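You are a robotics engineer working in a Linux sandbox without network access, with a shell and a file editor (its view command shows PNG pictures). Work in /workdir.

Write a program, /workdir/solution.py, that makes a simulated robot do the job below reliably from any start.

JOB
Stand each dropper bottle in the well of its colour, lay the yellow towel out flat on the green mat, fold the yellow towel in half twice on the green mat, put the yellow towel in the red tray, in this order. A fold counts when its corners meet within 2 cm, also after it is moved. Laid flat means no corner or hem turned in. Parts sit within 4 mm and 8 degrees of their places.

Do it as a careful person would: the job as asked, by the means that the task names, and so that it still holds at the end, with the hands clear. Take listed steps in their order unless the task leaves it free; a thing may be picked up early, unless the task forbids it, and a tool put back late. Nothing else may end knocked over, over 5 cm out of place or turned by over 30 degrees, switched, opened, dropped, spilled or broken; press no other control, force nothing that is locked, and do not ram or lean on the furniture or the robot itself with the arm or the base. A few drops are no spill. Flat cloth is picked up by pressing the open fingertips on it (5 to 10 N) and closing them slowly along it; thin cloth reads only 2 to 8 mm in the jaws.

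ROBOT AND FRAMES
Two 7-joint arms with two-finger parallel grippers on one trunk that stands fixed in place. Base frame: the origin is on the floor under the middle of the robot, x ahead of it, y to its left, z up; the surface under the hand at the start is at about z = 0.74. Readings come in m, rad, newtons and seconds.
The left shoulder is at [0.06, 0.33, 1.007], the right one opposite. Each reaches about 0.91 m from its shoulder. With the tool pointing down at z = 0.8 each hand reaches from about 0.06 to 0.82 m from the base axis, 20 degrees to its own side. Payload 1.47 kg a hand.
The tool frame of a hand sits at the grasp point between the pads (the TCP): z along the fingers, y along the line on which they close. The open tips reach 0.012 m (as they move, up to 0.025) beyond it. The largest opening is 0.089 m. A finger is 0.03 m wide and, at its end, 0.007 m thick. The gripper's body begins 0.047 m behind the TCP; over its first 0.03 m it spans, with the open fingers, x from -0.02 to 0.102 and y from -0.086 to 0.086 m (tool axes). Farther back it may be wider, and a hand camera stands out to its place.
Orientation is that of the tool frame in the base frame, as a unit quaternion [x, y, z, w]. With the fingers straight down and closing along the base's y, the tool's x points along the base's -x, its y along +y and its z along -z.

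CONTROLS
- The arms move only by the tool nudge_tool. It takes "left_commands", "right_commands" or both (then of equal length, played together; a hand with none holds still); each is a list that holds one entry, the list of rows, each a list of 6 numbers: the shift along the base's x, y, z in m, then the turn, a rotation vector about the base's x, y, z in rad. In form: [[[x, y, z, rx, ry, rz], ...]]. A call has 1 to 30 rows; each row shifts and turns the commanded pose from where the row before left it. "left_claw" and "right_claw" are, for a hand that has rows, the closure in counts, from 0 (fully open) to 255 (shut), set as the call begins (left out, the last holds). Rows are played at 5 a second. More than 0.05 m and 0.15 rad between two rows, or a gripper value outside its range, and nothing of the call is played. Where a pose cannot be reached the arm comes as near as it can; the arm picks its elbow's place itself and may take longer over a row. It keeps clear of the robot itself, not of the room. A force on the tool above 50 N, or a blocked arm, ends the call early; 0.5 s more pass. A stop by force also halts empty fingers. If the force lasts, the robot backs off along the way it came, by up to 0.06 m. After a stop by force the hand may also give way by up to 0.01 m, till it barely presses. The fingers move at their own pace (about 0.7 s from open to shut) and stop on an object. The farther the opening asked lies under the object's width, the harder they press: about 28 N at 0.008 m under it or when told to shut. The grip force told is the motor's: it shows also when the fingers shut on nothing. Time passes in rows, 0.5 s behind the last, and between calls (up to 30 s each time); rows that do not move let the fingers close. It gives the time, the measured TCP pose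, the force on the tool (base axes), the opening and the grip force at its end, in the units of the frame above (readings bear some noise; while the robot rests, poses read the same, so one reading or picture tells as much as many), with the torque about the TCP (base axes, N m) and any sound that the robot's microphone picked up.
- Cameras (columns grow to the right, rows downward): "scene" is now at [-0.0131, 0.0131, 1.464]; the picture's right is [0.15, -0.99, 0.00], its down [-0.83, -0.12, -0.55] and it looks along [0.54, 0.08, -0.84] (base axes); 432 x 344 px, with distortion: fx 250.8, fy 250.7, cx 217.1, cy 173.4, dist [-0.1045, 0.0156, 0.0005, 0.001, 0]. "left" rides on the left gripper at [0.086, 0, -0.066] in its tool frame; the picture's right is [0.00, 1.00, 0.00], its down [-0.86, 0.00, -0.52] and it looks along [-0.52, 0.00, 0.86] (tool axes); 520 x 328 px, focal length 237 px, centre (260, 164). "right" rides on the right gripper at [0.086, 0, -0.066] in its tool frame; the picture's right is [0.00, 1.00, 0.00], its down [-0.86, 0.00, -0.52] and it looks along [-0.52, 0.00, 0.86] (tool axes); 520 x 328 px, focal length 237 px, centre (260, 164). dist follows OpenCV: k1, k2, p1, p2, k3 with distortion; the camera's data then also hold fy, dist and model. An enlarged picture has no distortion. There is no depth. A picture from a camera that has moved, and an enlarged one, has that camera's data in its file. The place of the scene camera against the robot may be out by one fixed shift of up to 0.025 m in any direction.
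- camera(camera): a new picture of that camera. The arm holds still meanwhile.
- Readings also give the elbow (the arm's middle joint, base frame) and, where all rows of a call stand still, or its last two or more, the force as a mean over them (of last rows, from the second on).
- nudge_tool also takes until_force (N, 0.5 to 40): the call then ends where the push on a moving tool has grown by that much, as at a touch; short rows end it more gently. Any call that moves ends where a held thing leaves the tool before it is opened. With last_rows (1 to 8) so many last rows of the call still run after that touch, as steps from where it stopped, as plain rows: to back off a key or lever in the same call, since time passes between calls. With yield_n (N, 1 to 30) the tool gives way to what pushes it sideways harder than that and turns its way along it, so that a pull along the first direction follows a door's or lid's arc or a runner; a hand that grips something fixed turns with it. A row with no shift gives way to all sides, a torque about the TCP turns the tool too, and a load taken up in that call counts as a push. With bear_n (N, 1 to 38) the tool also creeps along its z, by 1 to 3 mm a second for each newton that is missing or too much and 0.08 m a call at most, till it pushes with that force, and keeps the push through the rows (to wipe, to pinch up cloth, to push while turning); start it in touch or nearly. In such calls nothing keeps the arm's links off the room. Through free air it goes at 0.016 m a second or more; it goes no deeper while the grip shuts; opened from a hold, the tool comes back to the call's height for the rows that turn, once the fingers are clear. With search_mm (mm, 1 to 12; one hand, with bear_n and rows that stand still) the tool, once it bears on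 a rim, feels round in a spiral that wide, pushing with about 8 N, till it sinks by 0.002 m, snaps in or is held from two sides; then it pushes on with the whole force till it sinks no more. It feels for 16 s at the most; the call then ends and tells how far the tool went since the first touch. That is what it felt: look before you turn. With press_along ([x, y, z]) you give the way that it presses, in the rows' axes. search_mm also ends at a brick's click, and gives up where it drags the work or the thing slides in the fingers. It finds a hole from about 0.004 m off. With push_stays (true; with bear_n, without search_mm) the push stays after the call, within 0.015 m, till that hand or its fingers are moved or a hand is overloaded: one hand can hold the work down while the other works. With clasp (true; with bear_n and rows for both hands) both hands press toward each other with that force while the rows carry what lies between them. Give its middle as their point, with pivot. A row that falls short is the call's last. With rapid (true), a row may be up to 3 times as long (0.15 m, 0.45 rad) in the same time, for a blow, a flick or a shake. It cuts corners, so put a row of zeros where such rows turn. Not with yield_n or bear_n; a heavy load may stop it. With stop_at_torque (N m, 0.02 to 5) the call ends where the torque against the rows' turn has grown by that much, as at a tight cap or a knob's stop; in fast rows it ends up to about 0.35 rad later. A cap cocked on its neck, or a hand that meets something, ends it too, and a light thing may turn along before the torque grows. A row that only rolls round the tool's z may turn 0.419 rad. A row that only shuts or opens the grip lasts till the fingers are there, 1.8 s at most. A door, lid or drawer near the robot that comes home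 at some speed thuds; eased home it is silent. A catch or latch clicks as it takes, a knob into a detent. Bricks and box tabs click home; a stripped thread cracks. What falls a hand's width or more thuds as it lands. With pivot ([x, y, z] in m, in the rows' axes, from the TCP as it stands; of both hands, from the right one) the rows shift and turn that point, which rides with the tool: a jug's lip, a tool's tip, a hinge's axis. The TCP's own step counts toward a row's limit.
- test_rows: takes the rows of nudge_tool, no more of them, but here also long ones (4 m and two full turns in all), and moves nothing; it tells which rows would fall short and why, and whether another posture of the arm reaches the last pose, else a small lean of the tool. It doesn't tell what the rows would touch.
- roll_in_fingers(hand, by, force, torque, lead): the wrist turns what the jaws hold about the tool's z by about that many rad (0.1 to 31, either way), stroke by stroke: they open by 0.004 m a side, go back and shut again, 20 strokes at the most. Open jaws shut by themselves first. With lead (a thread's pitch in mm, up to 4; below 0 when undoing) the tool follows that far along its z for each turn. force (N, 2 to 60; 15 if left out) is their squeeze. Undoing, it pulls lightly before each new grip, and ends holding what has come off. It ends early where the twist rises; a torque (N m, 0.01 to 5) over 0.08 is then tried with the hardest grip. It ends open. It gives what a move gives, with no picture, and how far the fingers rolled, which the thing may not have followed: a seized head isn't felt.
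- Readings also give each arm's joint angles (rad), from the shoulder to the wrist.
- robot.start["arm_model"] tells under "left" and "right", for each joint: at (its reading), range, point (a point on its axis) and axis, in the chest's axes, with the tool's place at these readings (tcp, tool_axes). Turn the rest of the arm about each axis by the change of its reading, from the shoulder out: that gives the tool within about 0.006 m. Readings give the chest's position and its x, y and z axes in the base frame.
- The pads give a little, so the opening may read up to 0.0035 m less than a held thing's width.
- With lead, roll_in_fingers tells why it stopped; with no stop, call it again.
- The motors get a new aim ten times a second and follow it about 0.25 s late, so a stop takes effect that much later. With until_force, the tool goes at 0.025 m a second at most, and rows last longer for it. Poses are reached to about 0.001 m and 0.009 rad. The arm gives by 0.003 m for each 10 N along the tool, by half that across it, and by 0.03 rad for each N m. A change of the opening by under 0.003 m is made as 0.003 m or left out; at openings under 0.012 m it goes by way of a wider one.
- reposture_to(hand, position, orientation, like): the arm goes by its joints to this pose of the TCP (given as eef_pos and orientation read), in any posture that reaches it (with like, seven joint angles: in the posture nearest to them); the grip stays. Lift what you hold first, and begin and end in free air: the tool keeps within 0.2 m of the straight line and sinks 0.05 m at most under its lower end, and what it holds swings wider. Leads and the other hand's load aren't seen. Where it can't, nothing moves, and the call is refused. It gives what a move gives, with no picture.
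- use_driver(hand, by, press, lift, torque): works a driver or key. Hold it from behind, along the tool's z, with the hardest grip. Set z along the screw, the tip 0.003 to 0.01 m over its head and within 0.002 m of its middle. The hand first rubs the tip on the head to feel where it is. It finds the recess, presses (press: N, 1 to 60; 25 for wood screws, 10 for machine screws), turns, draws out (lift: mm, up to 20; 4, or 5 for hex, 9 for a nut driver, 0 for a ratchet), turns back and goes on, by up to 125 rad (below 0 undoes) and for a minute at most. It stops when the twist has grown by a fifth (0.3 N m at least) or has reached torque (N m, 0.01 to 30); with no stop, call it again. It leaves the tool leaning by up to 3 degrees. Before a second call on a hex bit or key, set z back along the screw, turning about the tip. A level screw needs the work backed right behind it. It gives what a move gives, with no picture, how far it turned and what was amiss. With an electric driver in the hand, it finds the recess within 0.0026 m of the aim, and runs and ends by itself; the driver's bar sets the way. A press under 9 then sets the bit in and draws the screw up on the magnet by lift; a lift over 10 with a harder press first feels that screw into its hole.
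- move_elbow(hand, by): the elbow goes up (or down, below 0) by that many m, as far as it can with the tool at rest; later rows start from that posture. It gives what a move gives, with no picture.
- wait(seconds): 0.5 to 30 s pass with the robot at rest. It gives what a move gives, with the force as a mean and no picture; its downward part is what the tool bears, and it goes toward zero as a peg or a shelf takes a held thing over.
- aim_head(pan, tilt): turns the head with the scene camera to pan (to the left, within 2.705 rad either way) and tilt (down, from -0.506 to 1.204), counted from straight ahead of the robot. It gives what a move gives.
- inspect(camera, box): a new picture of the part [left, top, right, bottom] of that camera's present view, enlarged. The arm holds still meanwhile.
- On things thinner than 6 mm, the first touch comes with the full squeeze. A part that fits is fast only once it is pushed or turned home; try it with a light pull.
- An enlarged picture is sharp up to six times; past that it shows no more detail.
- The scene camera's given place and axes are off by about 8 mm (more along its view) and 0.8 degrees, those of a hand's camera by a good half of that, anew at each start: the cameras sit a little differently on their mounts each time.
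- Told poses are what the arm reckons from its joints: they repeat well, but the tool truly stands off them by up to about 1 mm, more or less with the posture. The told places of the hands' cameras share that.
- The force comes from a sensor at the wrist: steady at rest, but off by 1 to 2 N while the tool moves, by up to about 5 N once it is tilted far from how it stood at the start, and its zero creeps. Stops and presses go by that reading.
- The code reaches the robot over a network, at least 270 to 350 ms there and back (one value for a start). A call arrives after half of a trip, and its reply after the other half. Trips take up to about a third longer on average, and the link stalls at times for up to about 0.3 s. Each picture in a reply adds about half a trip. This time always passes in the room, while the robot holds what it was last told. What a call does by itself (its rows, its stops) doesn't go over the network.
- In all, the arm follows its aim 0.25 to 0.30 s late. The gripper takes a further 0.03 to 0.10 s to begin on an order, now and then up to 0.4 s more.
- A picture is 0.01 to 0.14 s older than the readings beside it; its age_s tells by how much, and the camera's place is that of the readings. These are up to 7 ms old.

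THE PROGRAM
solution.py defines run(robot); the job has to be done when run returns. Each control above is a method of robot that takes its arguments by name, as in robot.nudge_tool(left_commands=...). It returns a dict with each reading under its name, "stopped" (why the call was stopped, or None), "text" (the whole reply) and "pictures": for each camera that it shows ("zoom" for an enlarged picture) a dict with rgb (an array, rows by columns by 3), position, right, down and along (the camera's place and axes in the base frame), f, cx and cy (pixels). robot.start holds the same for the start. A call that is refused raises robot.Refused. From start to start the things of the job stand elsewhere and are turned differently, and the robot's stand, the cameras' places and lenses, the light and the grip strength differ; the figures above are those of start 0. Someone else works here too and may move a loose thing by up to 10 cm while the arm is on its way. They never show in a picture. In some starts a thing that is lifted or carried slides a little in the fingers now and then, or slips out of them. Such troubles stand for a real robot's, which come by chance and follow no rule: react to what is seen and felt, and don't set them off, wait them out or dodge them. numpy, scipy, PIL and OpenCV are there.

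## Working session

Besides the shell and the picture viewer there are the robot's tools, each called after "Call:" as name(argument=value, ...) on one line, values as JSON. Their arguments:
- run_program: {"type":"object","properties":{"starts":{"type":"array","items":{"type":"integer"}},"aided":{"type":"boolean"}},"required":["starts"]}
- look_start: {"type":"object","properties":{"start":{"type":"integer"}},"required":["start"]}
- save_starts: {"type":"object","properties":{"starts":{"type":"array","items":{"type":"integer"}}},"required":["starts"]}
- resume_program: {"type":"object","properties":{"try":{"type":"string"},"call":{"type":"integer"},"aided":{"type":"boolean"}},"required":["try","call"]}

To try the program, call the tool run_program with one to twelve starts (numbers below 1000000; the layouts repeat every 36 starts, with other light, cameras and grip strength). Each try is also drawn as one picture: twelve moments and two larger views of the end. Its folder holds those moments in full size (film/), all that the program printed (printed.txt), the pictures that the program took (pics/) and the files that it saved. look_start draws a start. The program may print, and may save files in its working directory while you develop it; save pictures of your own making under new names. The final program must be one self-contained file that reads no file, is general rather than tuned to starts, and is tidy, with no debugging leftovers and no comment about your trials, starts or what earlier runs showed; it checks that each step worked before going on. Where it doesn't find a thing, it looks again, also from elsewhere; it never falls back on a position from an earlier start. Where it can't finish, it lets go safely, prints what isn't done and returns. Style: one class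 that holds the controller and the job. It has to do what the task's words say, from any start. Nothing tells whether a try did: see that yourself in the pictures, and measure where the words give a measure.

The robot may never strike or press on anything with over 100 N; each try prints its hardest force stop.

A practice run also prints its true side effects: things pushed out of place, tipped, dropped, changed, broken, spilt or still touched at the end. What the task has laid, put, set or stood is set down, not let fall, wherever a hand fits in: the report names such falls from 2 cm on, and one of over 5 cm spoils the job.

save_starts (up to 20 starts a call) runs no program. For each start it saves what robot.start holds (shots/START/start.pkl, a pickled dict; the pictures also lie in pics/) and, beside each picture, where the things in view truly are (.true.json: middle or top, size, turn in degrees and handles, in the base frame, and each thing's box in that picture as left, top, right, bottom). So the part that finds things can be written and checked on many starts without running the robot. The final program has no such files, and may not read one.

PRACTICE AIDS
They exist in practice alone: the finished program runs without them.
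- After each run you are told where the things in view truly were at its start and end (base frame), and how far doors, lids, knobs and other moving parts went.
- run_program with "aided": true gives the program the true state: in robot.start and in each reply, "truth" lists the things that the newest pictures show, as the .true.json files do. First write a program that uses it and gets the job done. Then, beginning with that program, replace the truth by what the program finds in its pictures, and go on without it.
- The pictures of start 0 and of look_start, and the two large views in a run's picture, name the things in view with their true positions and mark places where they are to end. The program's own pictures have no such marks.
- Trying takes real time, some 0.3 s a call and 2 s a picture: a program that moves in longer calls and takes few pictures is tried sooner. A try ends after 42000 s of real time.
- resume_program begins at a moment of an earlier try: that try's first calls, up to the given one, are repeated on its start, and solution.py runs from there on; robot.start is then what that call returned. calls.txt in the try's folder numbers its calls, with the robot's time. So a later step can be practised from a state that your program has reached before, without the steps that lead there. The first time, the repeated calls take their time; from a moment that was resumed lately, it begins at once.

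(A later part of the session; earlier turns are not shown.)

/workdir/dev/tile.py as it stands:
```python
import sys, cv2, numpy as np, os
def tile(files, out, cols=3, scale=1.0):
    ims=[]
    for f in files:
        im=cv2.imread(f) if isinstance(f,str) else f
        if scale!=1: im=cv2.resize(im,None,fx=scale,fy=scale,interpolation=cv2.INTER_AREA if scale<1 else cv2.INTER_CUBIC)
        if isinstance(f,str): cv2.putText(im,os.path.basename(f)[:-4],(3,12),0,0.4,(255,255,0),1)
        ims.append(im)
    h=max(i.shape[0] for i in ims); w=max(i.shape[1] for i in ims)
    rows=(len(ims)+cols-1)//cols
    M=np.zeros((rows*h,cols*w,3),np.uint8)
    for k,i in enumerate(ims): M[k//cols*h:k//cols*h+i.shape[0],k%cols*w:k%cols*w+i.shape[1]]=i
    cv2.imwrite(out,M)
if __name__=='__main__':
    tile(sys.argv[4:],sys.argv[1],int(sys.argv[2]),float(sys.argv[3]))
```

```bash
cd /workdir; cat src/bottles.py | sed -n 200,556p
```

```text
        balls = [[*(foot + height * axis), radius] for well, (foot, axis) in bottles.items() if well != but
                 for height, radius in BOTTLE_BALLS]
        stand = Rotation.from_rotvec(self.stand_yaw * UP).apply(STAND_BALLS[:, :3]) + self.stand
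        return np.vstack([*balls, np.c_[stand, STAND_BALLS[:, 3]]])

    def hand_boxes(self, opening):
        """Boxes round a hand, finger tip first: their least and greatest x, y, z in the tool frame, for y > 0."""
        y, z = opening / 2, self.tip_reach(opening)
        return np.array([
            [(-0.015, y, z - 0.012), (0.015, y + 0.007, z)], [(-0.015, y, z - 0.03), (0.015, y + 0.014, z - 0.012)],
            [(-0.015, y, z - 0.048), (0.015, y + 0.018, z - 0.03)], [(-0.018, y, -0.04), (0.018, y + 0.035, z - 0.048)],
            [(-0.02, 0, -0.08), (0.02, 0.06 + 0.6 * y, -0.04)], [(-0.028, 0, -0.13), (0.028, 0.053, -0.07)],
            [(-0.06, 0, -0.125), (0, 0.025, -0.08)], [(0, 0, -0.1), (0.106, 0.022, -0.058)],
            [(-0.04, 0, -0.25), (0.04, 0.04, -0.13)]])

    def hand_room(self, poses, opening, but):
        """How far a hand at each pose stays from the obstacles, the wall and (above its fingers) the table."""
        poses, boxes, balls = np.array(poses), self.hand_boxes(opening), self.obstacles(but)
        local = (balls[:, :3] - poses[:, None, :3, 3]) @ poses[:, :3, :3]
        local[..., 1] = np.abs(local[..., 1])
        rooms = [(np.linalg.norm(local - np.clip(local, *box), axis=-1) - balls[:, 3]).min(1) for box in boxes]
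        corners = np.array([(x, side * y, z, 1) for box in boxes for x, y, z in product(*box.T) for side in (-1, 1)])
        _, y, z, _ = (poses @ corners.T).transpose(1, 0, 2)
        return np.min([*rooms, self.wall_y - y.max(1), z[:, 48:].min(1) - self.mat_z], 0)

    def headroom(self, well):
        """The height over the table that clears all bottles up to the row of a well."""
        return self.seats()[[*self.racked, well], 2].max() - self.table_z + BOTTLE_HEIGHT + 0.015

    def bottle_plan(self, well):
        """Plans to lift a bottle by its cap and to lower it into its well."""
        foot, seat, height = self.feet[well], self.seats()[well], self.headroom(well)

        def easiest(place, tilt, yaws, count):
            rooms = self.hand_room([self.cap_pose(place, yaw, tilt) for yaw in yaws], CAP_OPENING, well)
            return sorted(zip(self.squeeze(rooms, 0.0015, 0.005) + 0.15 * np.abs(yaws), yaws))[:count]

        for tilts, spacing, picks, drops in (((0.0, 0.25, 0.5), 30, 7, 2), ((-0.4, -0.2, 0.12, 0.38, 0.6), 20, 12, 7)):
            paths, costs = [], []
            for tilt in tilts:
                for (pick_cost, pick), (drop_cost, drop) in product(
                        easiest(foot, tilt, np.radians(np.arange(-180, 180, spacing)), picks),
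                        easiest(seat, tilt, np.radians([0, 40, -40, 80, -80, -105, -130]), drops)):
                    paths.append([self.cap_pose(foot, pick, tilt, height - 0.04), self.cap_pose(foot, pick, tilt),
                                  self.cap_pose(foot, pick, tilt, height),
                                  self.cap_pose(seat, drop, tilt, height - seat[2] + self.table_z),
                                  self.cap_pose(seat, drop, tilt)])
                    costs.append(pick_cost + drop_cost + 1.5 * abs(tilt))
            plan = self.plan({'left': (paths, costs)})
            if plan:
                return plan
        return None

    def is_bottle(self, well, fits):
        """Whether the best of these fits is good enough for the bottle of a well, and not rather another's."""
        best = fits[fits[:, well].argmax()]
        return best[well] > max(0.2, 0.8 * np.delete(best, list(self.racked)).max())

    def aim_at_bottle(self, well):
        """The exact foot of a bottle below the hand; None if it is no longer there."""
        foot = self.feet[well]
        picture = self.enlarge('left', foot + np.array(list(product((-0.036, 0.036), (-0.036, 0.036), (0, 0.08)))))
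        feet = self.bottles_at(self.grid(foot, 0.018, 0.001, 0).reshape(-1, 3), UP)
        fits = self.bottle_fit(picture, feet)
        if not self.is_bottle(well, fits):
            return None
        spots = np.r_[BOTTLE_TOP, BOTTLE_FLANKS]
        foot = feet[np.argmax(fits[:, well] + 2 * self.edge_fit(picture, feet, UP, spots, 0.001))]
        feet = self.grid(foot, 0.002, 0.0001, foot[2]).reshape(-1, 3)
        return feet[self.edge_fit(picture, feet, UP, spots, 0.0004).argmax()]

    def holds_bottle(self):
        return self.width('left') > 0.012 and self.held is not None and self.state['left_grip_force'] > 5

    def held_foot(self):
        return self.pose('left')[:3, :3] @ self.held + self.pose('left')[:3, 3]

    def aim_at_well(self, well, reach):
        """Corrects the stand's place from a picture of a well, and gives the picture; None if the stand has moved."""
        ring = self.wells()[well]
        picture = self.enlarge('left', np.array(list(product((-0.05, 0.05), (-0.05, 0.05), (0,)))) + [[ring], [self.held_foot()]])
        shifts = self.grid([0, 0], reach, reach / 20, 0).reshape(-1, 1, 3)
        near = np.linalg.norm(self.wells() - ring, axis=1) < 0.06
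        fit = self.ring_fit(picture, self.wells()[near] + shifts, reach / 8) + self.ring_fit(picture, ring + shifts, reach / 8)
        shift, unlike = shifts[fit.argmax(), 0], np.sort(self.unlike_rings([picture])[near])[0]
        if fit.max() < 1.4 * np.median(fit) or np.linalg.norm(shift) > 0.003 or not unlike < 0.45:
            return None
        self.stand = self.stand + shift
        return picture

    def sink(self, depth, speed):
        """Lowers the left hand gently; True if what it holds touches on the way."""
        self.shift(['left'], -depth * UP, speed=speed, until_force=3)
        return bool(self.state['stopped'])

    def insert(self, well):
        """Lowers the held bottle to the floor of its well, feeling round for it if it meets the rim."""
        self.shift(['left'], self.wells()[well] + 0.008 * UP - self.held_foot(), speed=0.15, settle=1)
        picture = self.aim_at_well(well, 0.004)
        if picture is None:
            return False
        across = self.pose('left')[:3, 1]
        ahead, offsets = np.cross(across, UP), np.linspace(-0.0025, 0.0025, 26)
        self.held[1] += offsets[self.edge_fit(picture, self.held_foot() + offsets[:, None] * across, UP, BOTTLE_FLANKS).argmax()]
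        ring = self.wells()[well]
        for probe in PROBES:
            x, y = self.bias + probe
            over = self.moved(self.pose('left'), ring + x * ahead + y * across - self.held_foot())
            self.move({'left': [self.moved(over, 0.008 * UP)]}, speed=0.05)
            if not self.sink(0.014, 0.012) and not self.sink(WELL_DEPTH - 0.009, 0.025):
                self.sink(0.012, 0.008)
            if not self.holds_bottle():
                return False
            if self.held_foot()[2] < ring[2] - 0.5 * WELL_DEPTH:
                self.bias = np.clip(self.bias + 0.6 * probe, -0.002, 0.002)
                return True
            self.shift(['left'], (ring[2] + 0.008 - self.held_foot()[2]) * UP, speed=0.05)
        return False

    def release_bottle(self, well):
        """Opens the fingers and lifts them clear of all bottles."""
        self.stay(['left'], opening=min(self.width('left') + 0.015, JAW_SPAN))
        self.held = None
        rise = max(self.table_z + self.headroom(well) + 0.039 - self.pose('left')[2, 3], 0.03)
        self.leave({'left': [self.moved(self.pose('left'), rise * UP)]})

    def free_spots(self):
        """Places on the mat where a bottle can be set down."""
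        others = [*self.feet.values(), *(foot + 0.04 * axis for foot, axis in self.fallen.values())]
        spots = [np.array([*(self.mat + [x, y]), self.mat_z]) for y in (0.06, -0.02) for x in (-0.09, 0.0, 0.09)]
        return [spot for spot in spots if all(np.linalg.norm(other - spot) > 0.08 for other in others)] or spots

    def set_bottle_down(self, well):
        """Stands the held bottle on a free spot of the mat, to take it anew."""
        self.shift(['left'], (self.table_z + self.headroom(well) - self.held_foot()[2]) * UP, speed=0.1)
        pose, foot = self.pose('left'), self.held_foot()
        for spot in sorted(self.free_spots(), key=lambda spot: abs(spot[0] - 0.55)):
            path = [self.moved(pose, spot - foot + height * UP) for height in (foot[2] - spot[2], 0.015)]
            if self.follow('left', self.joints('left')[None], np.array([[pose, *path]]))[1][0] < 0.002:
                self.move({'left': path}, speed=0.15)
                break
        self.sink(self.held_foot()[2] - self.table_z + 0.01, 0.012)
        self.release_bottle(well)

    def rack_bottle(self, well, plan):
        """Takes a bottle to its well; False if that fails on the way."""
        if not self.enter(plan, CAP_OPENING):
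            return False
        path, foot = plan['left']['path'], self.aim_at_bottle(well)
        if foot is not None:
            grip, lifted = (self.moved(pose, foot - self.feet[well]) for pose in path[1:3])
            if self.move({'left': [self.moved(grip, 0.03 * UP), grip]}, speed=0.1, settle=1):
                self.stay(['left'], opening=0.01)
                self.held = (foot - self.pose('left')[:3, 3]) @ self.pose('left')[:3, :3] * [1, 0, 1]
        if not self.holds_bottle():
            self.refuted.append((self.feet[well], False))
            return False
        del self.feet[well]
        if (self.move({'left': [lifted, path[3]]}, speed=0.2, settle=1) and self.holds_bottle()
                and self.aim_at_well(well, 0.006) and self.insert(well)):
            self.racked.add(well)
            self.release_bottle(well)
            return True
        if self.holds_bottle():
            self.set_bottle_down(well)
        return False

    def aim_at_fallen(self, well):
        """The exact foot and axis of a lying bottle, seen from above; None if it is not there."""
        foot, axis = self.fallen[well]
        middle = foot + BOTTLE_HEIGHT / 2 * axis
        if not self.look_at('left', middle, 0.26, (0, 0.6, 1.2), (SIGHT, 0.55, 0.1, 0.8)):
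            return None
        picture = self.enlarge('left', middle + np.array(list(product((-0.065, 0.065), (-0.065, 0.065), (0,)))))
        for reach, turns in ((0.026, np.arange(48) * np.pi / 24), (0.004, np.linspace(-0.12, 0.12, 13))):
            places, found = self.grid(middle, reach, reach / 16, 0).reshape(-1, 3), []
            for turned in self.level_axes(self.heading(axis) + turns):
                feet = self.bottles_at(places, turned)
                fits = self.bottle_fit(picture, feet, turned)
                score = np.sqrt(fits[:, well]) * self.edge_fit(picture, feet, turned, BOTTLE_PROFILE, reach / 30 + 0.0005) ** 2
                k = score.argmax()
                found.append((score[k], fits[[k]], places[k], feet[k], turned))
            _, fits, middle, foot, axis = max(found, key=lambda entry: entry[0])
        return (foot, axis) if self.is_bottle(well, fits) else None

    def low_pose(self, place, yaw, tilt, opening, roll=0.0):
        """The tool pose whose finger tips all but touch the table at a place."""
        pose = self.frame([*place[:2], self.ground(place) + 0.0015], yaw, tilt)
        pose = self.moved(pose, turn=roll * pose[:3, 0])
        return self.moved(pose, np.abs(pose[2, :2]) @ [0.015, 0.007] * UP - self.tip_reach(opening) * pose[:3, 2])

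    def side_grips(self, well, aims, by_ends):
        """The roomiest grips (cost, pose, opening) on a lying bottle, by its flanks or its ends, out of some aims."""
        foot, axis = self.fallen[well]
        if by_ends:
            width, opening = BOTTLE_HEIGHT, JAW_SPAN
            places = [(foot + width / 2 * axis + aside * np.cross(axis, UP), 60 * abs(aside))
                      for aside in (0, 0.004, -0.004, 0.008, -0.008)]
        else:
            width, opening = 2 * BOTTLE_RADIUS, 0.04
            places = [(foot + along * axis, 30 * abs(along - 0.026)) for along in (0.026, 0.036, 0.016, 0.008)]
        costs, poses = zip(*((cost + abs(tilt) + 3 * abs(np.sin(2 * turn)),
                              self.low_pose(place, self.heading(-axis) + turn, tilt, width))
                             for (place, cost), (turn, tilt) in product(places, aims)))
        costs += self.squeeze(self.hand_room(poses, opening, well), 0.001, 0.005)
        return [(costs[k], poses[k], opening) for k in np.argsort(costs)[:30] if costs[k] < 25]

    def fallen_plan(self, well):
        """Plans to stand a lying bottle on the mat, or else to lay it there for a better grip."""
        foot, axis = self.fallen[well]
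        tilts = (0, 0.2, -0.2, 0.35, -0.35, 0.45, -0.45, 0.6, -0.6, 0.8, 1.0)
        for upright, by_ends, aims in (
                (True, False, [(0.0, 0.9), (np.pi, -0.6)]),
                (False, False, list(product(np.radians([0, 15, -15, 180, 165, -165]), tilts))),
                (False, True, list(product(np.radians([90, -90]), tilts[:-2])))):
            options, costs = [], []
            yaws = np.radians(np.arange(-180, 180, 45) if upright else (180, 135, -135))
            for (cost, grip, opening), spot, yaw in product(self.side_grips(well, aims, by_ends), self.free_spots()[:3], yaws):
                swing = (Rotation.from_rotvec((yaw - self.heading(axis)) * UP)
                         * Rotation.from_rotvec(upright * np.pi / 2 * np.cross(axis, UP)))
                new_axis = UP if upright else self.level_axes([yaw])[0]
                rest = self.bottles_at(spot, new_axis)
                down = self.moved(grip, turn=swing.as_rotvec(), to=rest + swing.apply(grip[:3, 3] - foot))
                options.append(([self.moved(grip, 0.15 * UP), grip, self.moved(grip, 0.15 * UP),
                                 self.moved(down, 0.15 * UP), down], opening, rest, new_axis))
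                costs.append(cost + 0.3 * np.cos(yaw) + 3 * abs(spot[0] - 0.55))
            plan = options and self.plan({'left': ([option[0] for option in options], costs)})
            if plan:
                return plan, *options[plan['left']['index']]
        return None

    def push_plan(self, well):
        """Plans to push a lying bottle a little way with the shut fingers, best towards the open table."""
        foot, axis = self.fallen[well]
        middle = foot + BOTTLE_HEIGHT / 2 * axis
        goal = np.array([self.mat[0] - 0.08, np.clip(middle[1], self.mat[1] + 0.05, self.mat[1] + 0.3), middle[2]])
        aims = product(np.radians(np.arange(-180, 180, 30)), (-0.3, 0, 0.3, 0.6, 0.9), (0, 0.3, -0.3, 0.5, -0.5, 0.65, -0.65))
        hands = np.array([self.low_pose(middle, yaw, tilt, 0, roll) for yaw, tilt, roll in aims])
        paths, costs = [], []
        for way in (*self.level_axes(self.stand_yaw + np.arange(4) * np.pi / 2), axis, -axis):
            ahead = middle + (0.045 + 0.026 * abs(way @ axis)) * way
            if self.at_stand(ahead, 0) or ahead[1] > self.wall_y or ahead[0] < self.front_x + 0.05:
                continue
            runs = np.linspace(-0.03, 0.06, 4) - BOTTLE_RADIUS - 0.026 * abs(way @ axis)
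            for aside in (0, 0.006, -0.006, 0.012, -0.012):
                shifts = runs[:, None] * way + aside * np.cross(way, UP)
                starts = hands.copy()
                starts[:, :3, 3] += shifts[0]
                for start in starts[self.hand_room(starts, 0, None) > 0.001]:
                    poses = [self.moved(start, shift - shifts[0]) for shift in shifts]
                    paths.append([self.moved(start, 0.15 * UP), start, poses[-1], self.moved(poses[-1], 0.15 * UP)])
                    costs.append(self.squeeze(self.hand_room(poses, 0, well).min(), 0.001, 0.006) + np.arccos(-start[2, 2])
                                 + 60 * abs(aside) + 4 * (1 - way @ self.unit(goal - middle)))
        best = [k for k in np.argsort(costs)[:200] if costs[k] < 25]
        return best and self.plan({'left': ([paths[k] for k in best], np.take(costs, best))})

    def push_bottle(self, well, plan):
        path, (foot, axis) = plan['left']['path'], self.fallen[well]
        if not (self.enter(plan, 0) and self.move({'left': [self.moved(path[1], 0.03 * UP)]}, speed=0.1)):
            return False
        if not self.sink(0.03, 0.025):
            self.move({'left': path[2:3]}, speed=0.025, until_force=6)
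            self.fallen[well] = foot + 0.06 * self.unit((path[2] - path[1])[:3, 3]), axis
        self.leave({'left': [self.moved(self.pose('left'), 0.15 * UP)]})
        return True

    def right_bottle(self, well):
        """Takes a fallen bottle to the mat, or pushes it nearer; False if that fails."""
        found, (foot, axis) = self.aim_at_fallen(well), self.fallen.pop(well)
        if not found:
            self.refuted.append((foot + BOTTLE_HEIGHT / 2 * axis, True))
            return False
        self.fallen[well] = found
        planned = self.fallen_plan(well)
        if not planned:
            plan = self.push_plan(well)
            return self.push_bottle(well, plan) if plan else bool(self.feet)
        plan, path, opening, rest, axis = planned
        del self.fallen[well]
        if not (self.enter(plan, opening) and self.move({'left': [self.moved(path[1], 0.035 * UP)]}, speed=0.1)):
            return False
        self.sink(0.035, 0.02)
        self.stay(['left'], opening=opening - 0.025)
        self.held = (found[0] - path[1][:3, 3]) @ path[1][:3, :3]
        arrived = self.holds_bottle() and self.move({'left': [*path[2:4], self.moved(path[4], 0.012 * UP)]}, 0.15, 1)
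        if self.holds_bottle():
            self.sink(self.pose('left')[2, 3] - path[4][2, 3] + 0.008, 0.012)
        self.release_bottle(well)
        if arrived and axis[2]:
            self.feet[well] = rest
        elif arrived:
            self.fallen[well] = rest, axis
        return arrived

    def turn_of(self, well):
        """Bottles between stand and wall go first, the wells on that side last: both keep room for the hand there."""
        x, y, _ = self.feet[well] - self.stand
        return WELLS[well] @ [0.6, 1, 0] - (x > -STAND_HALF[0] - 0.02 and y > 0)

    def next_bottle(self):
        """Takes up a fallen bottle or else racks a standing one; False if none is left or it fails."""
        handy = [well for well in self.fallen if self.fallen_plan(well) or self.push_plan(well)]
        for well in [] if handy else sorted(self.feet, key=self.turn_of):
            plan = self.bottle_plan(well)
            if plan:
                return self.rack_bottle(well, plan)
        return bool(self.fallen) and self.right_bottle(min(handy or self.fallen))

    def feel_for_bottle(self, well):
        """Whether the fingers find the cap of a bottle that stands in a well."""
        grips = [self.cap_pose(self.seats()[well], yaw, tilt) for yaw, tilt in product((0, 0.7, -0.7), (0, 0.25, 0.5))]
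        costs = self.squeeze(self.hand_room(grips, CAP_OPENING, well), 0.0015, 0.005)
        plan = self.plan({'left': ([[self.moved(grip, 0.09 * UP), grip] for grip in grips], costs)})
        if not (plan and self.enter(plan, CAP_OPENING) and self.shift(['left'], -0.05 * UP, speed=0.1)):
            return False
        if not self.sink(0.04, 0.025):
            self.stay(['left'], opening=0.01)
        found = 0.014 < self.width('left') < 0.02
        self.release_bottle(well)
        return found

    def filled_wells(self):
        """The wells over which the top of a bottle of their colour is seen."""
        pictures = []
        for yaws in ((0.0, 0.3), (1.0, 0.7, 1.3)):
            if self.look_at('left', self.stand + 0.08 * UP, 0.26, yaws, (0.45, SIGHT, 0.6, 0.8)):
                pictures.append(self.enlarge('left', self.stand + 1.7 * (self.wells() - self.stand) + [[0 * UP], [0.06 * UP]]))
        filled = set()
        for (well, seat), picture in product(enumerate(self.seats()), pictures):
            feet = self.grid(seat, 0.004, 0.0005, seat[2]).reshape(-1, 3)
            fit = self.edge_fit(picture, feet, UP, BOTTLE_TOP)
            skin = self.sample(picture, self.on_bottles(picture, feet[[fit.argmax()]], UP, BOTTLE_SKIN[1:]), 'tones')
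            if fit.max() > 1.3 * np.median(fit) and self.mismatch(np.median(skin, 1))[0, well] < 0.45:
                filled.add(well)
        return filled

    def rack_bottles(self):
        """Stands all bottles in their wells, looking anew whenever something fails."""
        wells = set(range(len(WELLS)))
        for attempt in range(16):
            if not self.survey_stand():
                return False
            if self.racked == wells:
                self.racked = self.filled_wells()
                self.racked |= set(filter(self.feel_for_bottle, wells - self.racked))
            if self.racked == wells:
                return True
            self.survey_bottles(sorted(wells - self.racked), attempt > 0)
            if not self.feet and not self.fallen:
                self.racked |= set(filter(self.feel_for_bottle, wells - self.racked))
                self.refuted = []
            for _ in range(len(wells) + 6):
                if not self.next_bottle():
                    break
            self.held = None
            self.rise(['left'])
        return False
```

```bash
cd /workdir; cat dev/lg.sh; for k in 21; do dev/lg.sh 029 $k | grep -v "^\[.*aim [a-z]* err" | cut -c1-220 | tail -40; done; cat runs/029_start21/printed.txt | tail
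```

```text
#!/bin/bash
# compact log: lg.sh RUN k...
r=$1; shift
for k in "$@"; do echo "== $k"; grep -v '^   (\|^   plan' /workdir/runs/${r}_start$k/log.txt | awk '/DONE/{print;exit}{print}' | sed -E 's/^\[([0-9]+) t=[0-9]+ r=[0-9]+\]/\1/; s/seen area/see/; s/ F\[[^]]*\]//g; s/, /,/g; s/pinch True calls [0-9]+/p/; s/ top [0-9.]+//; s/stray /s/; s/blunt /b/' | sed -E "s/np.float64//g; s/array//g; s/\{.name.*//" | cut -c1-${W:-150}; done
190 righted purple True standing True
192 aim purple err [-1.2,0.0] moved [-0.4,-1.9] tilt 0.01
198   well shift [0.0,-0.2]  foot-true [-1.7,0.5,0.5] tilt 0 w 0.0168
202   touch after 3.8/12
208 KNOCKED yellow [0.0,1.0,-0.0]
213 stand True ([0.12,0.275],(0.001))
228 found 4+1/5 {'orange': 2,'teal': 1,'brown': 4,'red': 4}{'yellow': ([0.57,0.335,0.753],(([0.569,0.336,0.753]),90))}
228   fallen plan yellow upright 0.0 opening 0.04 cost 0.1
231 aim fallen yellow err [-0.6,0.6,-0.0] axis 96 
231   fallen plan yellow upright 0.0 opening 0.04 cost -0.0
237   touch after 12.1/19
239 righted yellow True standing False
239   fallen plan yellow upright 1.0 opening 0.04 cost 1.1
241 aim fallen yellow err [-0.3,0.3,1.0] axis 135 
241   fallen plan yellow upright 1.0 opening 0.04 cost 1.1
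249 righted yellow False standing False
254 stand True ([0.12,0.275],(0.001))
269 found 4+1/5 {'orange': 2,'teal': 1,'brown': 4,'red': 4}{'yellow': ([0.549,0.048,0.755],(([0.548,0.046,0.755]),90))}
269   fallen plan yellow upright 1.0 opening 0.04 cost 1.3
272 aim fallen yellow err [-0.1,0.3,-0.0] axis 57 
272   fallen plan yellow upright 1.0 opening 0.04 cost 1.3
280   touch after 12.5/20
282 righted yellow True standing True
284 aim yellow err [-1.4,0.3] moved [-0.6,1.4] tilt 0.25
290   well shift [0.0,-0.4]  foot-true [-0.5,-0.5,0.1] tilt 1 w 0.0168
294   touch after 2.9/12
298 aim brown err [-0.8,0.1] moved [-1.5,-3.3] tilt 0.00
304   well shift [0.4,-0.2]  foot-true [-0.5,0.1,0.7] tilt 0 w 0.0168
308   touch after 3.2/12
312 aim orange err [-0.4,-0.3] moved [0.4,-2.2] tilt 0.25
318   well shift [-0.2,0.0]  foot-true [-0.7,-0.5,1.9] tilt 1 w 0.0168
322   touch after 0.7/12
326 aim teal err [-0.5,-0.1] moved [-1.7,-0.5] tilt 0.26
332   well shift [0.0,0.0]  foot-true [-0.4,0.2,0.0] tilt 1 w 0.0168
336   touch after 2.9/12
340 aim red err [-0.8,-0.2] moved [-3.5,-2.6] tilt 0.25
346   well shift [-0.4,-0.2]  foot-true [-0.6,-0.8,0.4] tilt 1 w 0.0168
350   touch after 2.7/12
367 stand False ([0.12,0.275],(0.001))
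367 BOTTLES False bias [1.3,0.0]
```

```bash
cd /workdir; cat src/survey.py; sed -n 1,200p src/bottles.py
```

```text
    # ----------------------------------------------------------------- survey

    @staticmethod
    def ratio(colours, a, b):
        """How much one colour channel outweighs another, from -1 to 1."""
        return (colours[..., a] - colours[..., b]) / (colours[..., a] + colours[..., b] + 6)

    @staticmethod
    def largest(mask):
        """The largest patch of a mask, its holes filled."""
        labels, count = ndimage.label(mask)
        if not count:
            return mask
        return ndimage.binary_fill_holes(labels == 1 + np.argmax(np.bincount(labels.ravel())[1:]))

    @staticmethod
    def rectangle(points):
        """Centre, sides and yaw (within 45 degrees) of the least rectangle around points."""
        centre, sides, angle = cv2.minAreaRect(np.float32(points[:, :2] * 1000))
        quarters = round(angle / 90)
        sides = sides[::-1] if quarters % 2 else sides
        return np.array(centre) / 1000, np.array(sides) / 1000, np.radians(angle - 90 * quarters)

    def spot_mat(self, picture):
        """Finds the mat roughly."""
        points = self.grid([0.6, 0.1], [0.55, 0.7], 0.004, self.mat_z)
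        colours = self.sample(picture, points)
        green = (self.ratio(colours, GREEN, RED) > 0.12) & (self.ratio(colours, GREEN, BLUE) > -0.02)
        green = self.largest(ndimage.binary_opening(ndimage.binary_closing(green), iterations=3))
        if green.sum() * 0.004 ** 2 < 0.04:
            return False
        self.mat, self.mat_size, self.mat_yaw = self.rectangle(points[green])
        return True

    def mat_edges(self, picture, reach):
        """Pixels on the mat's four edges, and for each the number of its edge."""
        found, sides = [], []
        across = np.arange(-reach - 0.006, reach + 0.006, 0.0005)
        for side in range(4):
            out = self.towards(self.mat_yaw + side * np.pi / 2)
            along = np.linspace(-0.47, 0.47, 30)[:, None] * self.mat_size[1 - side % 2] * [-out[1], out[0]]
            places = (self.mat + along)[:, None] + (self.mat_size[side % 2] / 2 + across)[:, None] * out
            points = np.concatenate([places, np.full(places.shape[:2] + (1,), self.mat_z)], -1)
            for line, colours in zip(points, self.sample(picture, points)):
                green = np.nan_to_num(self.ratio(colours, GREEN, RED))
                k = 12 + np.argmax(np.convolve(green, np.repeat([-1, 1], 12), 'valid')[:-1])
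                inner, outer = colours[k - 12:k - 6].mean(0), colours[k + 6:k + 12].mean(0)
                if (self.ratio(inner, GREEN, RED) > 0.1 and outer[RED] > 1.5 * inner[RED]
                        and -0.25 < self.ratio(outer, GREEN, RED) < -0.02):
                    share = (outer[RED] - colours[k - 6:k + 6, RED]) / (outer[RED] - inner[RED])
                    offset = np.clip(share, 0, 1).sum() - 6.5
                    found.append(self.project(picture, line[k] + offset * (line[1] - line[0])))
                    sides.append(side)
        return np.reshape(found, (-1, 2)), np.array(sides, int)

    def calibrate(self, pictures):
        """Fits the mat and how the hand cameras truly sit to the mat's edges in all pictures."""
        def adopt(values):
            self.mat, self.mat_size, self.mat_yaw, self.mat_z = values[:2], values[2:4], values[4], values[5]
            for hand, error in zip(HANDS, values[6:].reshape(2, 6)):
                self.mount[hand] = self.moved(np.eye(4), error[:3], error[3:])

        def misfit(values):
            adopt(values)
            errors = [values[6:] / np.tile(np.repeat([0.005, 0.008], 3), 2), (values[:6] - guess) / 0.05]
            for picture, (pixels, sides) in zip(pictures, edges):
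                points = self.cast(picture, pixels, self.mat_z)
                out = self.towards(self.mat_yaw + sides * np.pi / 2).T
                errors.append((((points[:, :2] - self.mat) * out).sum(1) - self.mat_size[sides % 2] / 2) / 0.002)
            return np.concatenate(errors)

        guess = np.r_[self.mat, self.mat_size, self.mat_yaw, self.mat_z]
        values = np.r_[guess, np.zeros(12)]
        for reach in (0.06, 0.02, 0.004):
            edges = [self.mat_edges(picture, reach) for picture in pictures]
            fit = least_squares(misfit, values, loss='soft_l1', f_scale=0.5, x_scale=0.01)
            values = fit.x
            adopt(values)
        self.table_z = self.mat_z - 0.002
        return np.median(np.abs(fit.fun[18:])) * 0.002 if len(fit.fun) > 60 else np.inf

    def table_edge(self, pictures, way):
        """How far from the mat's middle the table ends in a direction; None if no end shows."""
        runs = np.arange(self.mat_size.max() / 2 + 0.004, 0.62, 0.002)
        places = self.mat + runs[:, None, None] * way + np.linspace(-0.15, 0.15, 31)[:, None] * [-way[1], way[0]]
        points = np.concatenate([places, np.full(places.shape[:2] + (1,), self.table_z)], -1)
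        wood = np.hstack([np.where(self.in_sight(picture, points), self.ratio(self.sample(picture, points), RED, BLUE), np.nan)
                          for picture in pictures])
        wood = np.ma.median(np.ma.masked_invalid(wood), 1).filled(np.nan)
        drop = np.nan_to_num(np.convolve(wood, np.repeat([-1, 1], 6) / 6, 'valid'))
        return runs[drop.argmax() + 6] if drop.max() > 0.08 else None

    def survey(self):
        """Finds the mat, the wall and the table's front, and calibrates both hand cameras on the way."""
        self.unfold_arms()
        for pan, tilt in ((None, None), (0.1, 0.95), (-0.4, 0.9), (0.5, 0.9)):
            if pan is not None:
                self.call('aim_head', pan=pan, tilt=tilt)
            if self.spot_mat(self.shoot('scene')):
                break
        else:
            return False
        pictures = []
        for hand in ('right', 'left'):
            for (x, y), distance, yaws, tilts in (
                    ((0, 0.12), 0.42, (0,), (SIGHT, 0.55, 0.8)),
                    ((0.08, -0.1), 0.33, (-1.4, -1.0, -0.6), (SIGHT, 0.6)),
                    ((0.08, 0.0), 0.3, (0,), (0.9, 0.7, 0.5)),
                    ((-0.08, 0.0), 0.3, (1.4, 1.0, 0.6), (SIGHT, 0.6)),
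                    ((0.1, 0.18), 0.28, (0, -0.3), (SIGHT, 0.55, 0.8))):
                target = [*(self.mat + [x, y * SIDE[hand]]), self.mat_z]
                if self.look_at(hand, target, distance, np.multiply(yaws, SIDE[hand]), tilts):
                    pictures.append(self.shoot(hand))
            if hand == 'right':
                self.park(hand)
        if self.calibrate(pictures) > 0.0015:
            return False
        left, front = (self.table_edge(pictures, np.array(way)) for way in ((0, 1), (-1, 0)))
        if left:
            self.wall_y = self.mat[1] + left + 0.017
        self.front_x = self.mat[0] - (front or self.mat_size[0] / 2)
        return True

    # ------------------------------------------- seeing the stand and bottles

    def wells(self, stand=None, yaw=None):
        """The middles of the rings round the wells."""
        stand, yaw = (self.stand, self.stand_yaw) if stand is None else (stand, yaw)
        return Rotation.from_rotvec(yaw * UP).apply(WELLS) + stand

    def ring_map(self, picture, points):
        """How well a plain ring is centred on each point of a level raster of 1 mm, and its colour."""
        tones = self.sample(picture, points, 'tones')
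        radii = np.hypot(*np.mgrid[-22:23, -22:23])

        def mean(image, inner, outer):
            band = np.float32((radii >= inner) & (radii <= outer))
            return cv2.filter2D(np.nan_to_num(image), -1, band / band.sum())

        ring = mean(tones, 14.5, 18)
        blotchy = np.sqrt(np.maximum((mean(tones ** 2, 14.5, 18) - ring ** 2).sum(-1), 0))
        contrast = np.minimum(*(np.linalg.norm(ring - mean(tones, *band), axis=-1) for band in ((9, 12), (20, 22))))
        return np.maximum(contrast - blotchy, 0) / (contrast + 0.05), ring

    def spot_stand(self, pictures, least):
        """Finds the stand roughly by its pattern of rings, of which so many must show at least."""
        centre, maps = self.mat + [0.1, 0.25], np.zeros((len(WELLS), 300, 300), np.float32)
        for picture, height in product(pictures, set(WELLS[:, 2])):
            rings, tones = self.ring_map(picture, self.grid(centre, 0.2995, 0.001, self.table_z + height))
            for well in np.flatnonzero(WELLS[:, 2] == height):
                unlike = 0 if self.well_colours is None else np.linalg.norm(tones - self.tones(self.well_colours[well]), axis=-1)
                maps[well] += cv2.dilate(rings / (1 + (unlike / 0.3) ** 4), np.ones((3, 3)))[::2, ::2]
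        best, found = least * len(pictures), None
        for yaw in np.radians(np.arange(-180, 180, 2)):
            shifts = np.round(self.wells(np.zeros(3), yaw)[:, :2] / 0.002).astype(int)
            total = sum(np.roll(rings, -shift, (0, 1)) for rings, shift in zip(maps, shifts))
            if total.max() > best:
                best, cell = total.max(), np.array(np.unravel_index(total.argmax(), total.shape))
                found = np.array([*(centre - 0.2995 + 0.002 * cell), self.table_z]), yaw
        if found:
            self.stand, self.stand_yaw = found
        return bool(found)

    def ring_fit(self, picture, centres, gap):
        """For sets of ring middles, the contrast across the rings' outer edges."""
        radial = np.c_[self.towards(np.arange(32) * np.pi / 16).T, np.zeros(32)]
        inner, outer = (self.sample(picture, centres[..., None, :] + (RING_RADIUS + by) * radial, 'tones')
                        for by in (-gap, gap))
        return np.nan_to_num(np.sqrt(np.linalg.norm(inner - outer, axis=-1))).mean((-1, -2))

    def fit_stand(self, pictures):
        """Makes the stand's rough place exact."""
        def misfit(values, gap):
            centres = self.wells([*values[:2], self.table_z], 10 * values[2])
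            return -sum(self.ring_fit(picture, centres, gap) for picture in pictures)

        values = np.r_[self.stand[:2], self.stand_yaw / 10]
        for gap in (0.003, 0.0015, 0.0007):
            simplex = values + np.r_[np.zeros((1, 3)), gap * np.eye(3)]
            values = minimize(misfit, values, (gap,), 'Nelder-Mead', options=dict(initial_simplex=simplex, xatol=2e-5)).x
        self.stand, self.stand_yaw = np.array([*values[:2], self.table_z]), 10 * values[2]

    def ring_colours(self, pictures):
        """The colours that the pictures show on the rings; NaN where they show none."""
        bands = self.wells()[:, None] + 0.0163 * np.c_[self.towards(np.arange(32) * np.pi / 16).T, np.zeros(32)]
        colours = np.hstack([self.sample(picture, bands) for picture in pictures])
        return np.ma.median(np.ma.masked_invalid(colours), 1).filled(np.nan)

    def at_stand(self, points, margin):
        return (self.beyond(points, self.stand, self.stand_yaw, STAND_HALF) < margin).all(-1)

    def on_bottles(self, picture, feet, axis, spots, out=0.0):
        """Spots (height, radius, angle) on bottles with these feet and this axis, moved outwards by out."""
        sight = self.eye(picture)[:3, 3] - feet
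        front = self.unit(sight - np.outer(sight @ axis, axis))[:, None]
        heights, radii, angles = np.reshape(spots, (-1, 3)).T[..., None]
        radial = np.cos(angles) * front + np.sin(angles) * np.cross(axis, front)
        return feet[:, None] + (heights - 0.7 * out * (heights == 0)) * axis + (radii + out) * radial

    def bottle_fit(self, picture, feet, axis=UP):
        """For each of the feet and each well, how clearly a bottle's shape stands out there in that well's colour.

        The faintest side counts less for a standing bottle, whose foot mirrors the table.
        """
        skin, around = (self.sample(picture, self.on_bottles(picture, feet, axis, spots, out), 'tones')
                        for spots, out in ((BOTTLE_SKIN, 0.0), (BOTTLE_OUTLINE, 0.003)))
        colours = np.median(skin, 1)
        within, without = (np.linalg.norm(tones - colours[:, None], axis=-1).reshape(len(feet), 4, -1)
                           for tones in (skin, around))
        within = within.mean(2, keepdims=True)
        sides = np.nan_to_num((without - within) / (without + within + 0.15)).mean(2)
        shape = sides.mean(1) + (0.5 - 0.3 * axis[2]) * (sides.min(1) - sides.mean(1))
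        return np.nan_to_num(np.maximum(shape, 0)[:, None] / (1 + (self.mismatch(colours) / 0.38) ** 4))

    def edge_fit(self, picture, feet, axis, spots, gap=0.0005):
        """The contrast across the outline of a bottle at each of the feet."""
        inner, outer = (self.sample(picture, self.on_bottles(picture, feet, axis, spots, out), 'tones')
                        for out in (-gap, gap))
        return np.nan_to_num(np.sqrt(np.linalg.norm(inner - outer, axis=-1))).mean(1)

    def mismatch(self, colours):
        """How unlike bottles' colours are to that of each well; their flanks get other light than a ring."""
        return np.min([cdist(colours, self.tones(gain * np.array([1, 0.97, 0.88]) * (self.well_colours - 11)))
                       + 0.2 * abs(gain - 0.9) for gain in np.linspace(0.65, 1.25, 9)], 0)

    def ground(self, places):
        return np.where(self.on_mat(places), self.mat_z, self.table_z)

    def bottles_at(self, places, axis):
        """The feet of bottles that stand (axis up) or lie with their middles over places."""
        feet = places - BOTTLE_HEIGHT / 2 * axis
        feet[..., 2] = self.ground(places) + BOTTLE_RADIUS * (1 - axis[2])
        return feet

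    def level_axes(self, angles):
        return np.c_[self.towards(np.asarray(angles)).T, np.zeros(len(angles))]

    def spot_bottles(self, fits, places, axes, wells):
        """Notes where the bottles stand or lie, given fits by axis, place and well; True if all are beyond doubt."""
        for place, lying in self.refuted:
            fits[np.ix_(axes[:, 2] != lying, np.linalg.norm((places - place)[:, :2], axis=1) < 0.025)] *= 0.5
        self.feet, self.fallen, sure = {}, {}, 0
        while fits.max() > 0.08:
            i, j, k = np.unravel_index(fits.argmax(), fits.shape)
            sure += fits.max() > 0.17
            foot = self.bottles_at(places[j], axes[i])
            if axes[i, 2]:
                self.feet[wells[k]] = foot
            else:
                self.fallen[wells[k]] = foot, axes[i]
            for along in (-0.025, 0.0, 0.025):
                fits[:, np.linalg.norm((places - places[j] - along * axes[i])[:, :2], axis=1) < 0.023] = 0
            fits[..., k] = 0
        return sure == len(wells)

    def unlike_rings(self, pictures):
        """For each ring, how far its colour in the pictures is from that of its well."""
        return np.linalg.norm(self.tones(self.ring_colours(pictures)) - self.tones(self.well_colours), axis=1)

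    def check_stand(self):
        """Looks closely at the stand, and reads its wells' colours the first time; False if it is not there."""
        pictures = []
        for yaws, tilts in (((0, 0.4), (SIGHT, 0.55, 0.8)), ((1.0, 0.6, 1.4), (0.7, 0.9, 0.5))):
            if self.look_at('left', self.stand + 0.04 * UP, 0.25, yaws, tilts):
                pictures.append(self.enlarge('left', self.stand + 1.6 * (self.wells() - self.stand)))
        if not pictures or (self.well_colours is None and not self.spot_stand(pictures, 4.5)):
            return False
        self.fit_stand(pictures)
        if self.well_colours is None:
            self.well_colours = self.ring_colours(pictures)
        return np.median(self.unlike_rings(pictures)) < 0.25

    def survey_stand(self):
        """Finds the stand, also where it has been moved."""
        if self.stand is not None and self.check_stand():
            return True
        return any(self.look_at('left', [*(self.mat + offset), self.table_z], 0.34, (0, 0.4), (SIGHT, 0.55, 0.8))
                   and self.spot_stand([self.shoot('left')], 1.5) and self.check_stand()
                   for offset in ((0.1, 0.25), (-0.1, 0.25), (0.25, 0.15), (0.0, 0.0)))

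    def bottle_views(self):
        """Pictures of the table from place after place, first of the corner in which the bottles belong."""
        side = (1.4, 1.1, 0.8), (0.8, 0.6, 1.0)
        near = (0.3, 0.0, 0.7), (0.8, 0.6, 1.0)
        over = (0, 0.4), (SIGHT, 0.1, 0.55)
        for offset, distance, aims in (
                ((-0.06, 0.3), 0.36, side), ((-0.08, 0.28), 0.33, near), ((0.08, 0.37), 0.3, near),
                ((-0.1, 0.3), 0.34, over), ((0.06, 0.38), 0.32, side), ((-0.18, 0.3), 0.3, side),
                ((0.15, 0.4), 0.3, over), ((0.0, 0.05), 0.36, near), ((0.0, 0.05), 0.36, side),
                ((0.28, 0.25), 0.34, over), ((0.25, 0.3), 0.34, side), ((0.25, 0.0), 0.36, near)):
            if self.look_at('left', [*(self.mat + offset), self.table_z + 0.03], distance, *aims):
                yield self.shoot('left')

    def survey_bottles(self, wells, fallen_too):
        """Looks for the bottles of these wells, from more and more places while some are missing."""
        axes = np.r_[[UP], self.level_axes(np.arange(16 * fallen_too) * np.pi / 8)]
        places = self.grid(self.mat + [0.08, 0.15], 0.33, 0.0035, self.table_z).reshape(-1, 3)
        places = places[~self.at_stand(places, 0.008) & (places[:, 1] < self.wall_y - 0.008) & (places[:, 0] > self.front_x)]
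        fits, sightings = np.zeros((len(axes), len(places), len(wells))), np.full((len(places), 1), 0.7)
        for count, picture in enumerate(self.bottle_views(), 1):
            seen = np.flatnonzero(self.in_sight(picture, places) & self.in_sight(picture, places + 0.05 * UP))
            sightings[seen] += 1
            for (k, axis), part in product(enumerate(axes), np.array_split(seen, 8)):
                fits[k, part] += self.bottle_fit(picture, self.bottles_at(places[part], axis), axis)[:, wells]
            if count > 3 and self.spot_bottles(fits / sightings, places, axes, wells):
                return

    # ---------------------------------------------------- handling the bottles

    def seats(self):
        return self.wells() - WELL_DEPTH * UP

    def cap_pose(self, foot, yaw, tilt, above=0.0):
        """The tool pose that holds the cap of a bottle standing at foot, or so far above it."""
        pose = self.frame(foot + (CAP_FOOT + above) * UP, yaw, tilt)
        return self.moved(pose, -self.tip_reach(0.017) * pose[:3, 2])

    def obstacles(self, but):
        """Balls (x, y, z, radius) that fill the stand and all bottles but that of one well."""
        standing = {**self.feet, **{well: self.seats()[well] for well in self.racked}}
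        bottles = {**self.fallen, **{well: (foot, UP) for well, foot in standing.items()}}
        balls = [[*(foot + height * axis), radius] for well, (foot, axis) in bottles.items() if well != but
```

```bash
cd /workdir; tail -12 runs/029_start21/log.txt | cut -c1-250; ls runs/029_start21/*.pkl | tail -8; cat dev/off.py
```

```text
[308 t=594 r=1695]   touch after 3.2/12
[312 t=600 r=1711] aim orange err [-0.4, -0.3] moved [0.4, -2.2] tilt 0.25
[318 t=610 r=1744]   well shift [-0.2, 0.0]  foot-true [-0.7, -0.5, 1.9] tilt 1 w 0.0168
[322 t=617 r=1770]   touch after 0.7/12
[326 t=622 r=1788] aim teal err [-0.5, -0.1] moved [-1.7, -0.5] tilt 0.26
[332 t=632 r=1820]   well shift [0.0, 0.0]  foot-true [-0.4, 0.2, 0.0] tilt 1 w 0.0168
[336 t=639 r=1842]   touch after 2.9/12
[340 t=644 r=1858] aim red err [-0.8, -0.2] moved [-3.5, -2.6] tilt 0.25
[346 t=654 r=1887]   well shift [-0.4, -0.2]  foot-true [-0.6, -0.8, 0.4] tilt 1 w 0.0168
[350 t=661 r=1914]   touch after 2.7/12
[367 t=687 r=1988] stand False ([0.12, 0.275], np.float64(0.001))
[367 t=687 r=1988] BOTTLES False bias [1.3, 0.0]
runs/029_start21/d042_zoom.pkl
runs/029_start21/d043_zoom.pkl
runs/029_start21/d044_zoom.pkl
runs/029_start21/d045_zoom.pkl
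runs/029_start21/d046_zoom.pkl
runs/029_start21/d047_zoom.pkl
runs/029_start21/d048_zoom.pkl
runs/029_start21/d049_zoom.pkl
"offline helpers"
import sys,pickle,types,numpy as np,cv2,glob,json,os
sys.path.insert(0,'/workdir/dev')
from tile import tile
def module():
    parts=[p for p in ('head','core','vision','survey','bottles','towel','fold','tail') if os.path.exists(f'/workdir/src/{p}.py')]
    m=types.ModuleType('sol'); exec(compile(''.join(open(f'/workdir/src/{p}.py').read() for p in parts),'sol','exec'),m.__dict__); return m
M=module()
def job(k=3):
    r=types.SimpleNamespace(start=pickle.load(open(f'/workdir/shots/{k}/start.pkl','rb')),Refused=Exception)
    r.camera=lambda camera: dict(r.start)
    return M.Job(r)
def things(k):
    T={}
    for cam in ('scene','left','right'):
        for t in json.load(open(f'/workdir/shots/{k}/pics/000_{cam}.true.json'))['things']: T.setdefault(t['name'],{}).update(t)
    return T
def load(run,pat='*'):
    D=[pickle.load(open(f,'rb'))|{'file':f} for f in sorted(glob.glob(f'/workdir/runs/{run}/d*_{pat}.pkl'))]
    for d in D:
        for v in d.values():
            if isinstance(v,dict) and 'rgb' in v: v['tones']=M.Job.tones(v['rgb'])
    return D
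def bgr(p): return np.ascontiguousarray(p['rgb'][...,::-1])
def show(ims,cols=3,scale=1.0): tile(ims,'/workdir/dev/v.png',cols,scale)
def draw(j,t,corners=None,c=None,half=0.22,marks=(),text=''):
    c=j.mat if c is None else c
    pts=j.grid(c,half,0.001,j.mat_z+0.002); im=np.nan_to_num(j.sample(t['picture'],pts))[::-1,::-1,::-1].astype(np.uint8).copy(); n=im.shape[0]
    P=lambda p: (int(round(n-1-(p[1]-pts[0,0,1])*1000)),int(round(n-1-(p[0]-pts[0,0,0])*1000)))
    for p in t['outline'][::6]: cv2.circle(im,P(p),0,(255,0,255),-1)
    for x in j.tips(t):
        cv2.line(im,P(x['place']-0.004*j.towards(x['inward'])),P(x['place']-0.012*j.towards(x['inward'])),(255,255,255),1); cv2.putText(im,'%d'%min(9,x['rating']*10),P(x['place']-0.022*j.towards(x['inward'])+[-.004,.004]),0,0.4,(255,255,255),1)
    for i,p in enumerate(corners if corners is not None else []): cv2.circle(im,P(p),3,(0,0,255),1); cv2.putText(im,'abcd'[i],P(np.array(p[:2])+[0,-.005]),0,0.4,(0,0,255),1)
    for p in marks: cv2.circle(im,P(p),9,(255,128,0),1)
    cv2.putText(im,text,(3,14),0,0.45,(255,255,255),1)
    return im
def pics(run,cam='*'):
    out={}
    for f in sorted(glob.glob(f'/workdir/runs/{run}/pics/*_{cam}.png')):
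        p=json.load(open(f[:-3]+'json')); p['rgb']=cv2.imread(f)[...,::-1].copy(); told=np.eye(4)
        told[:3,:3]=M.Rotation.from_matrix(np.column_stack([p[k] for k in ('right','down','along')])).as_matrix(); told[:3,3]=p['position']
        n,c=os.path.basename(f)[:-4].split('_')[:2]; out[int(n),c]=dict(p,told=told,camera=c,tones=M.Job.tones(p['rgb']))
    return out
NAMES='white black brown pink purple blue teal green yellow orange red'.split()
np.set_printoptions(precision=4,suppress=True,linewidth=170)
```

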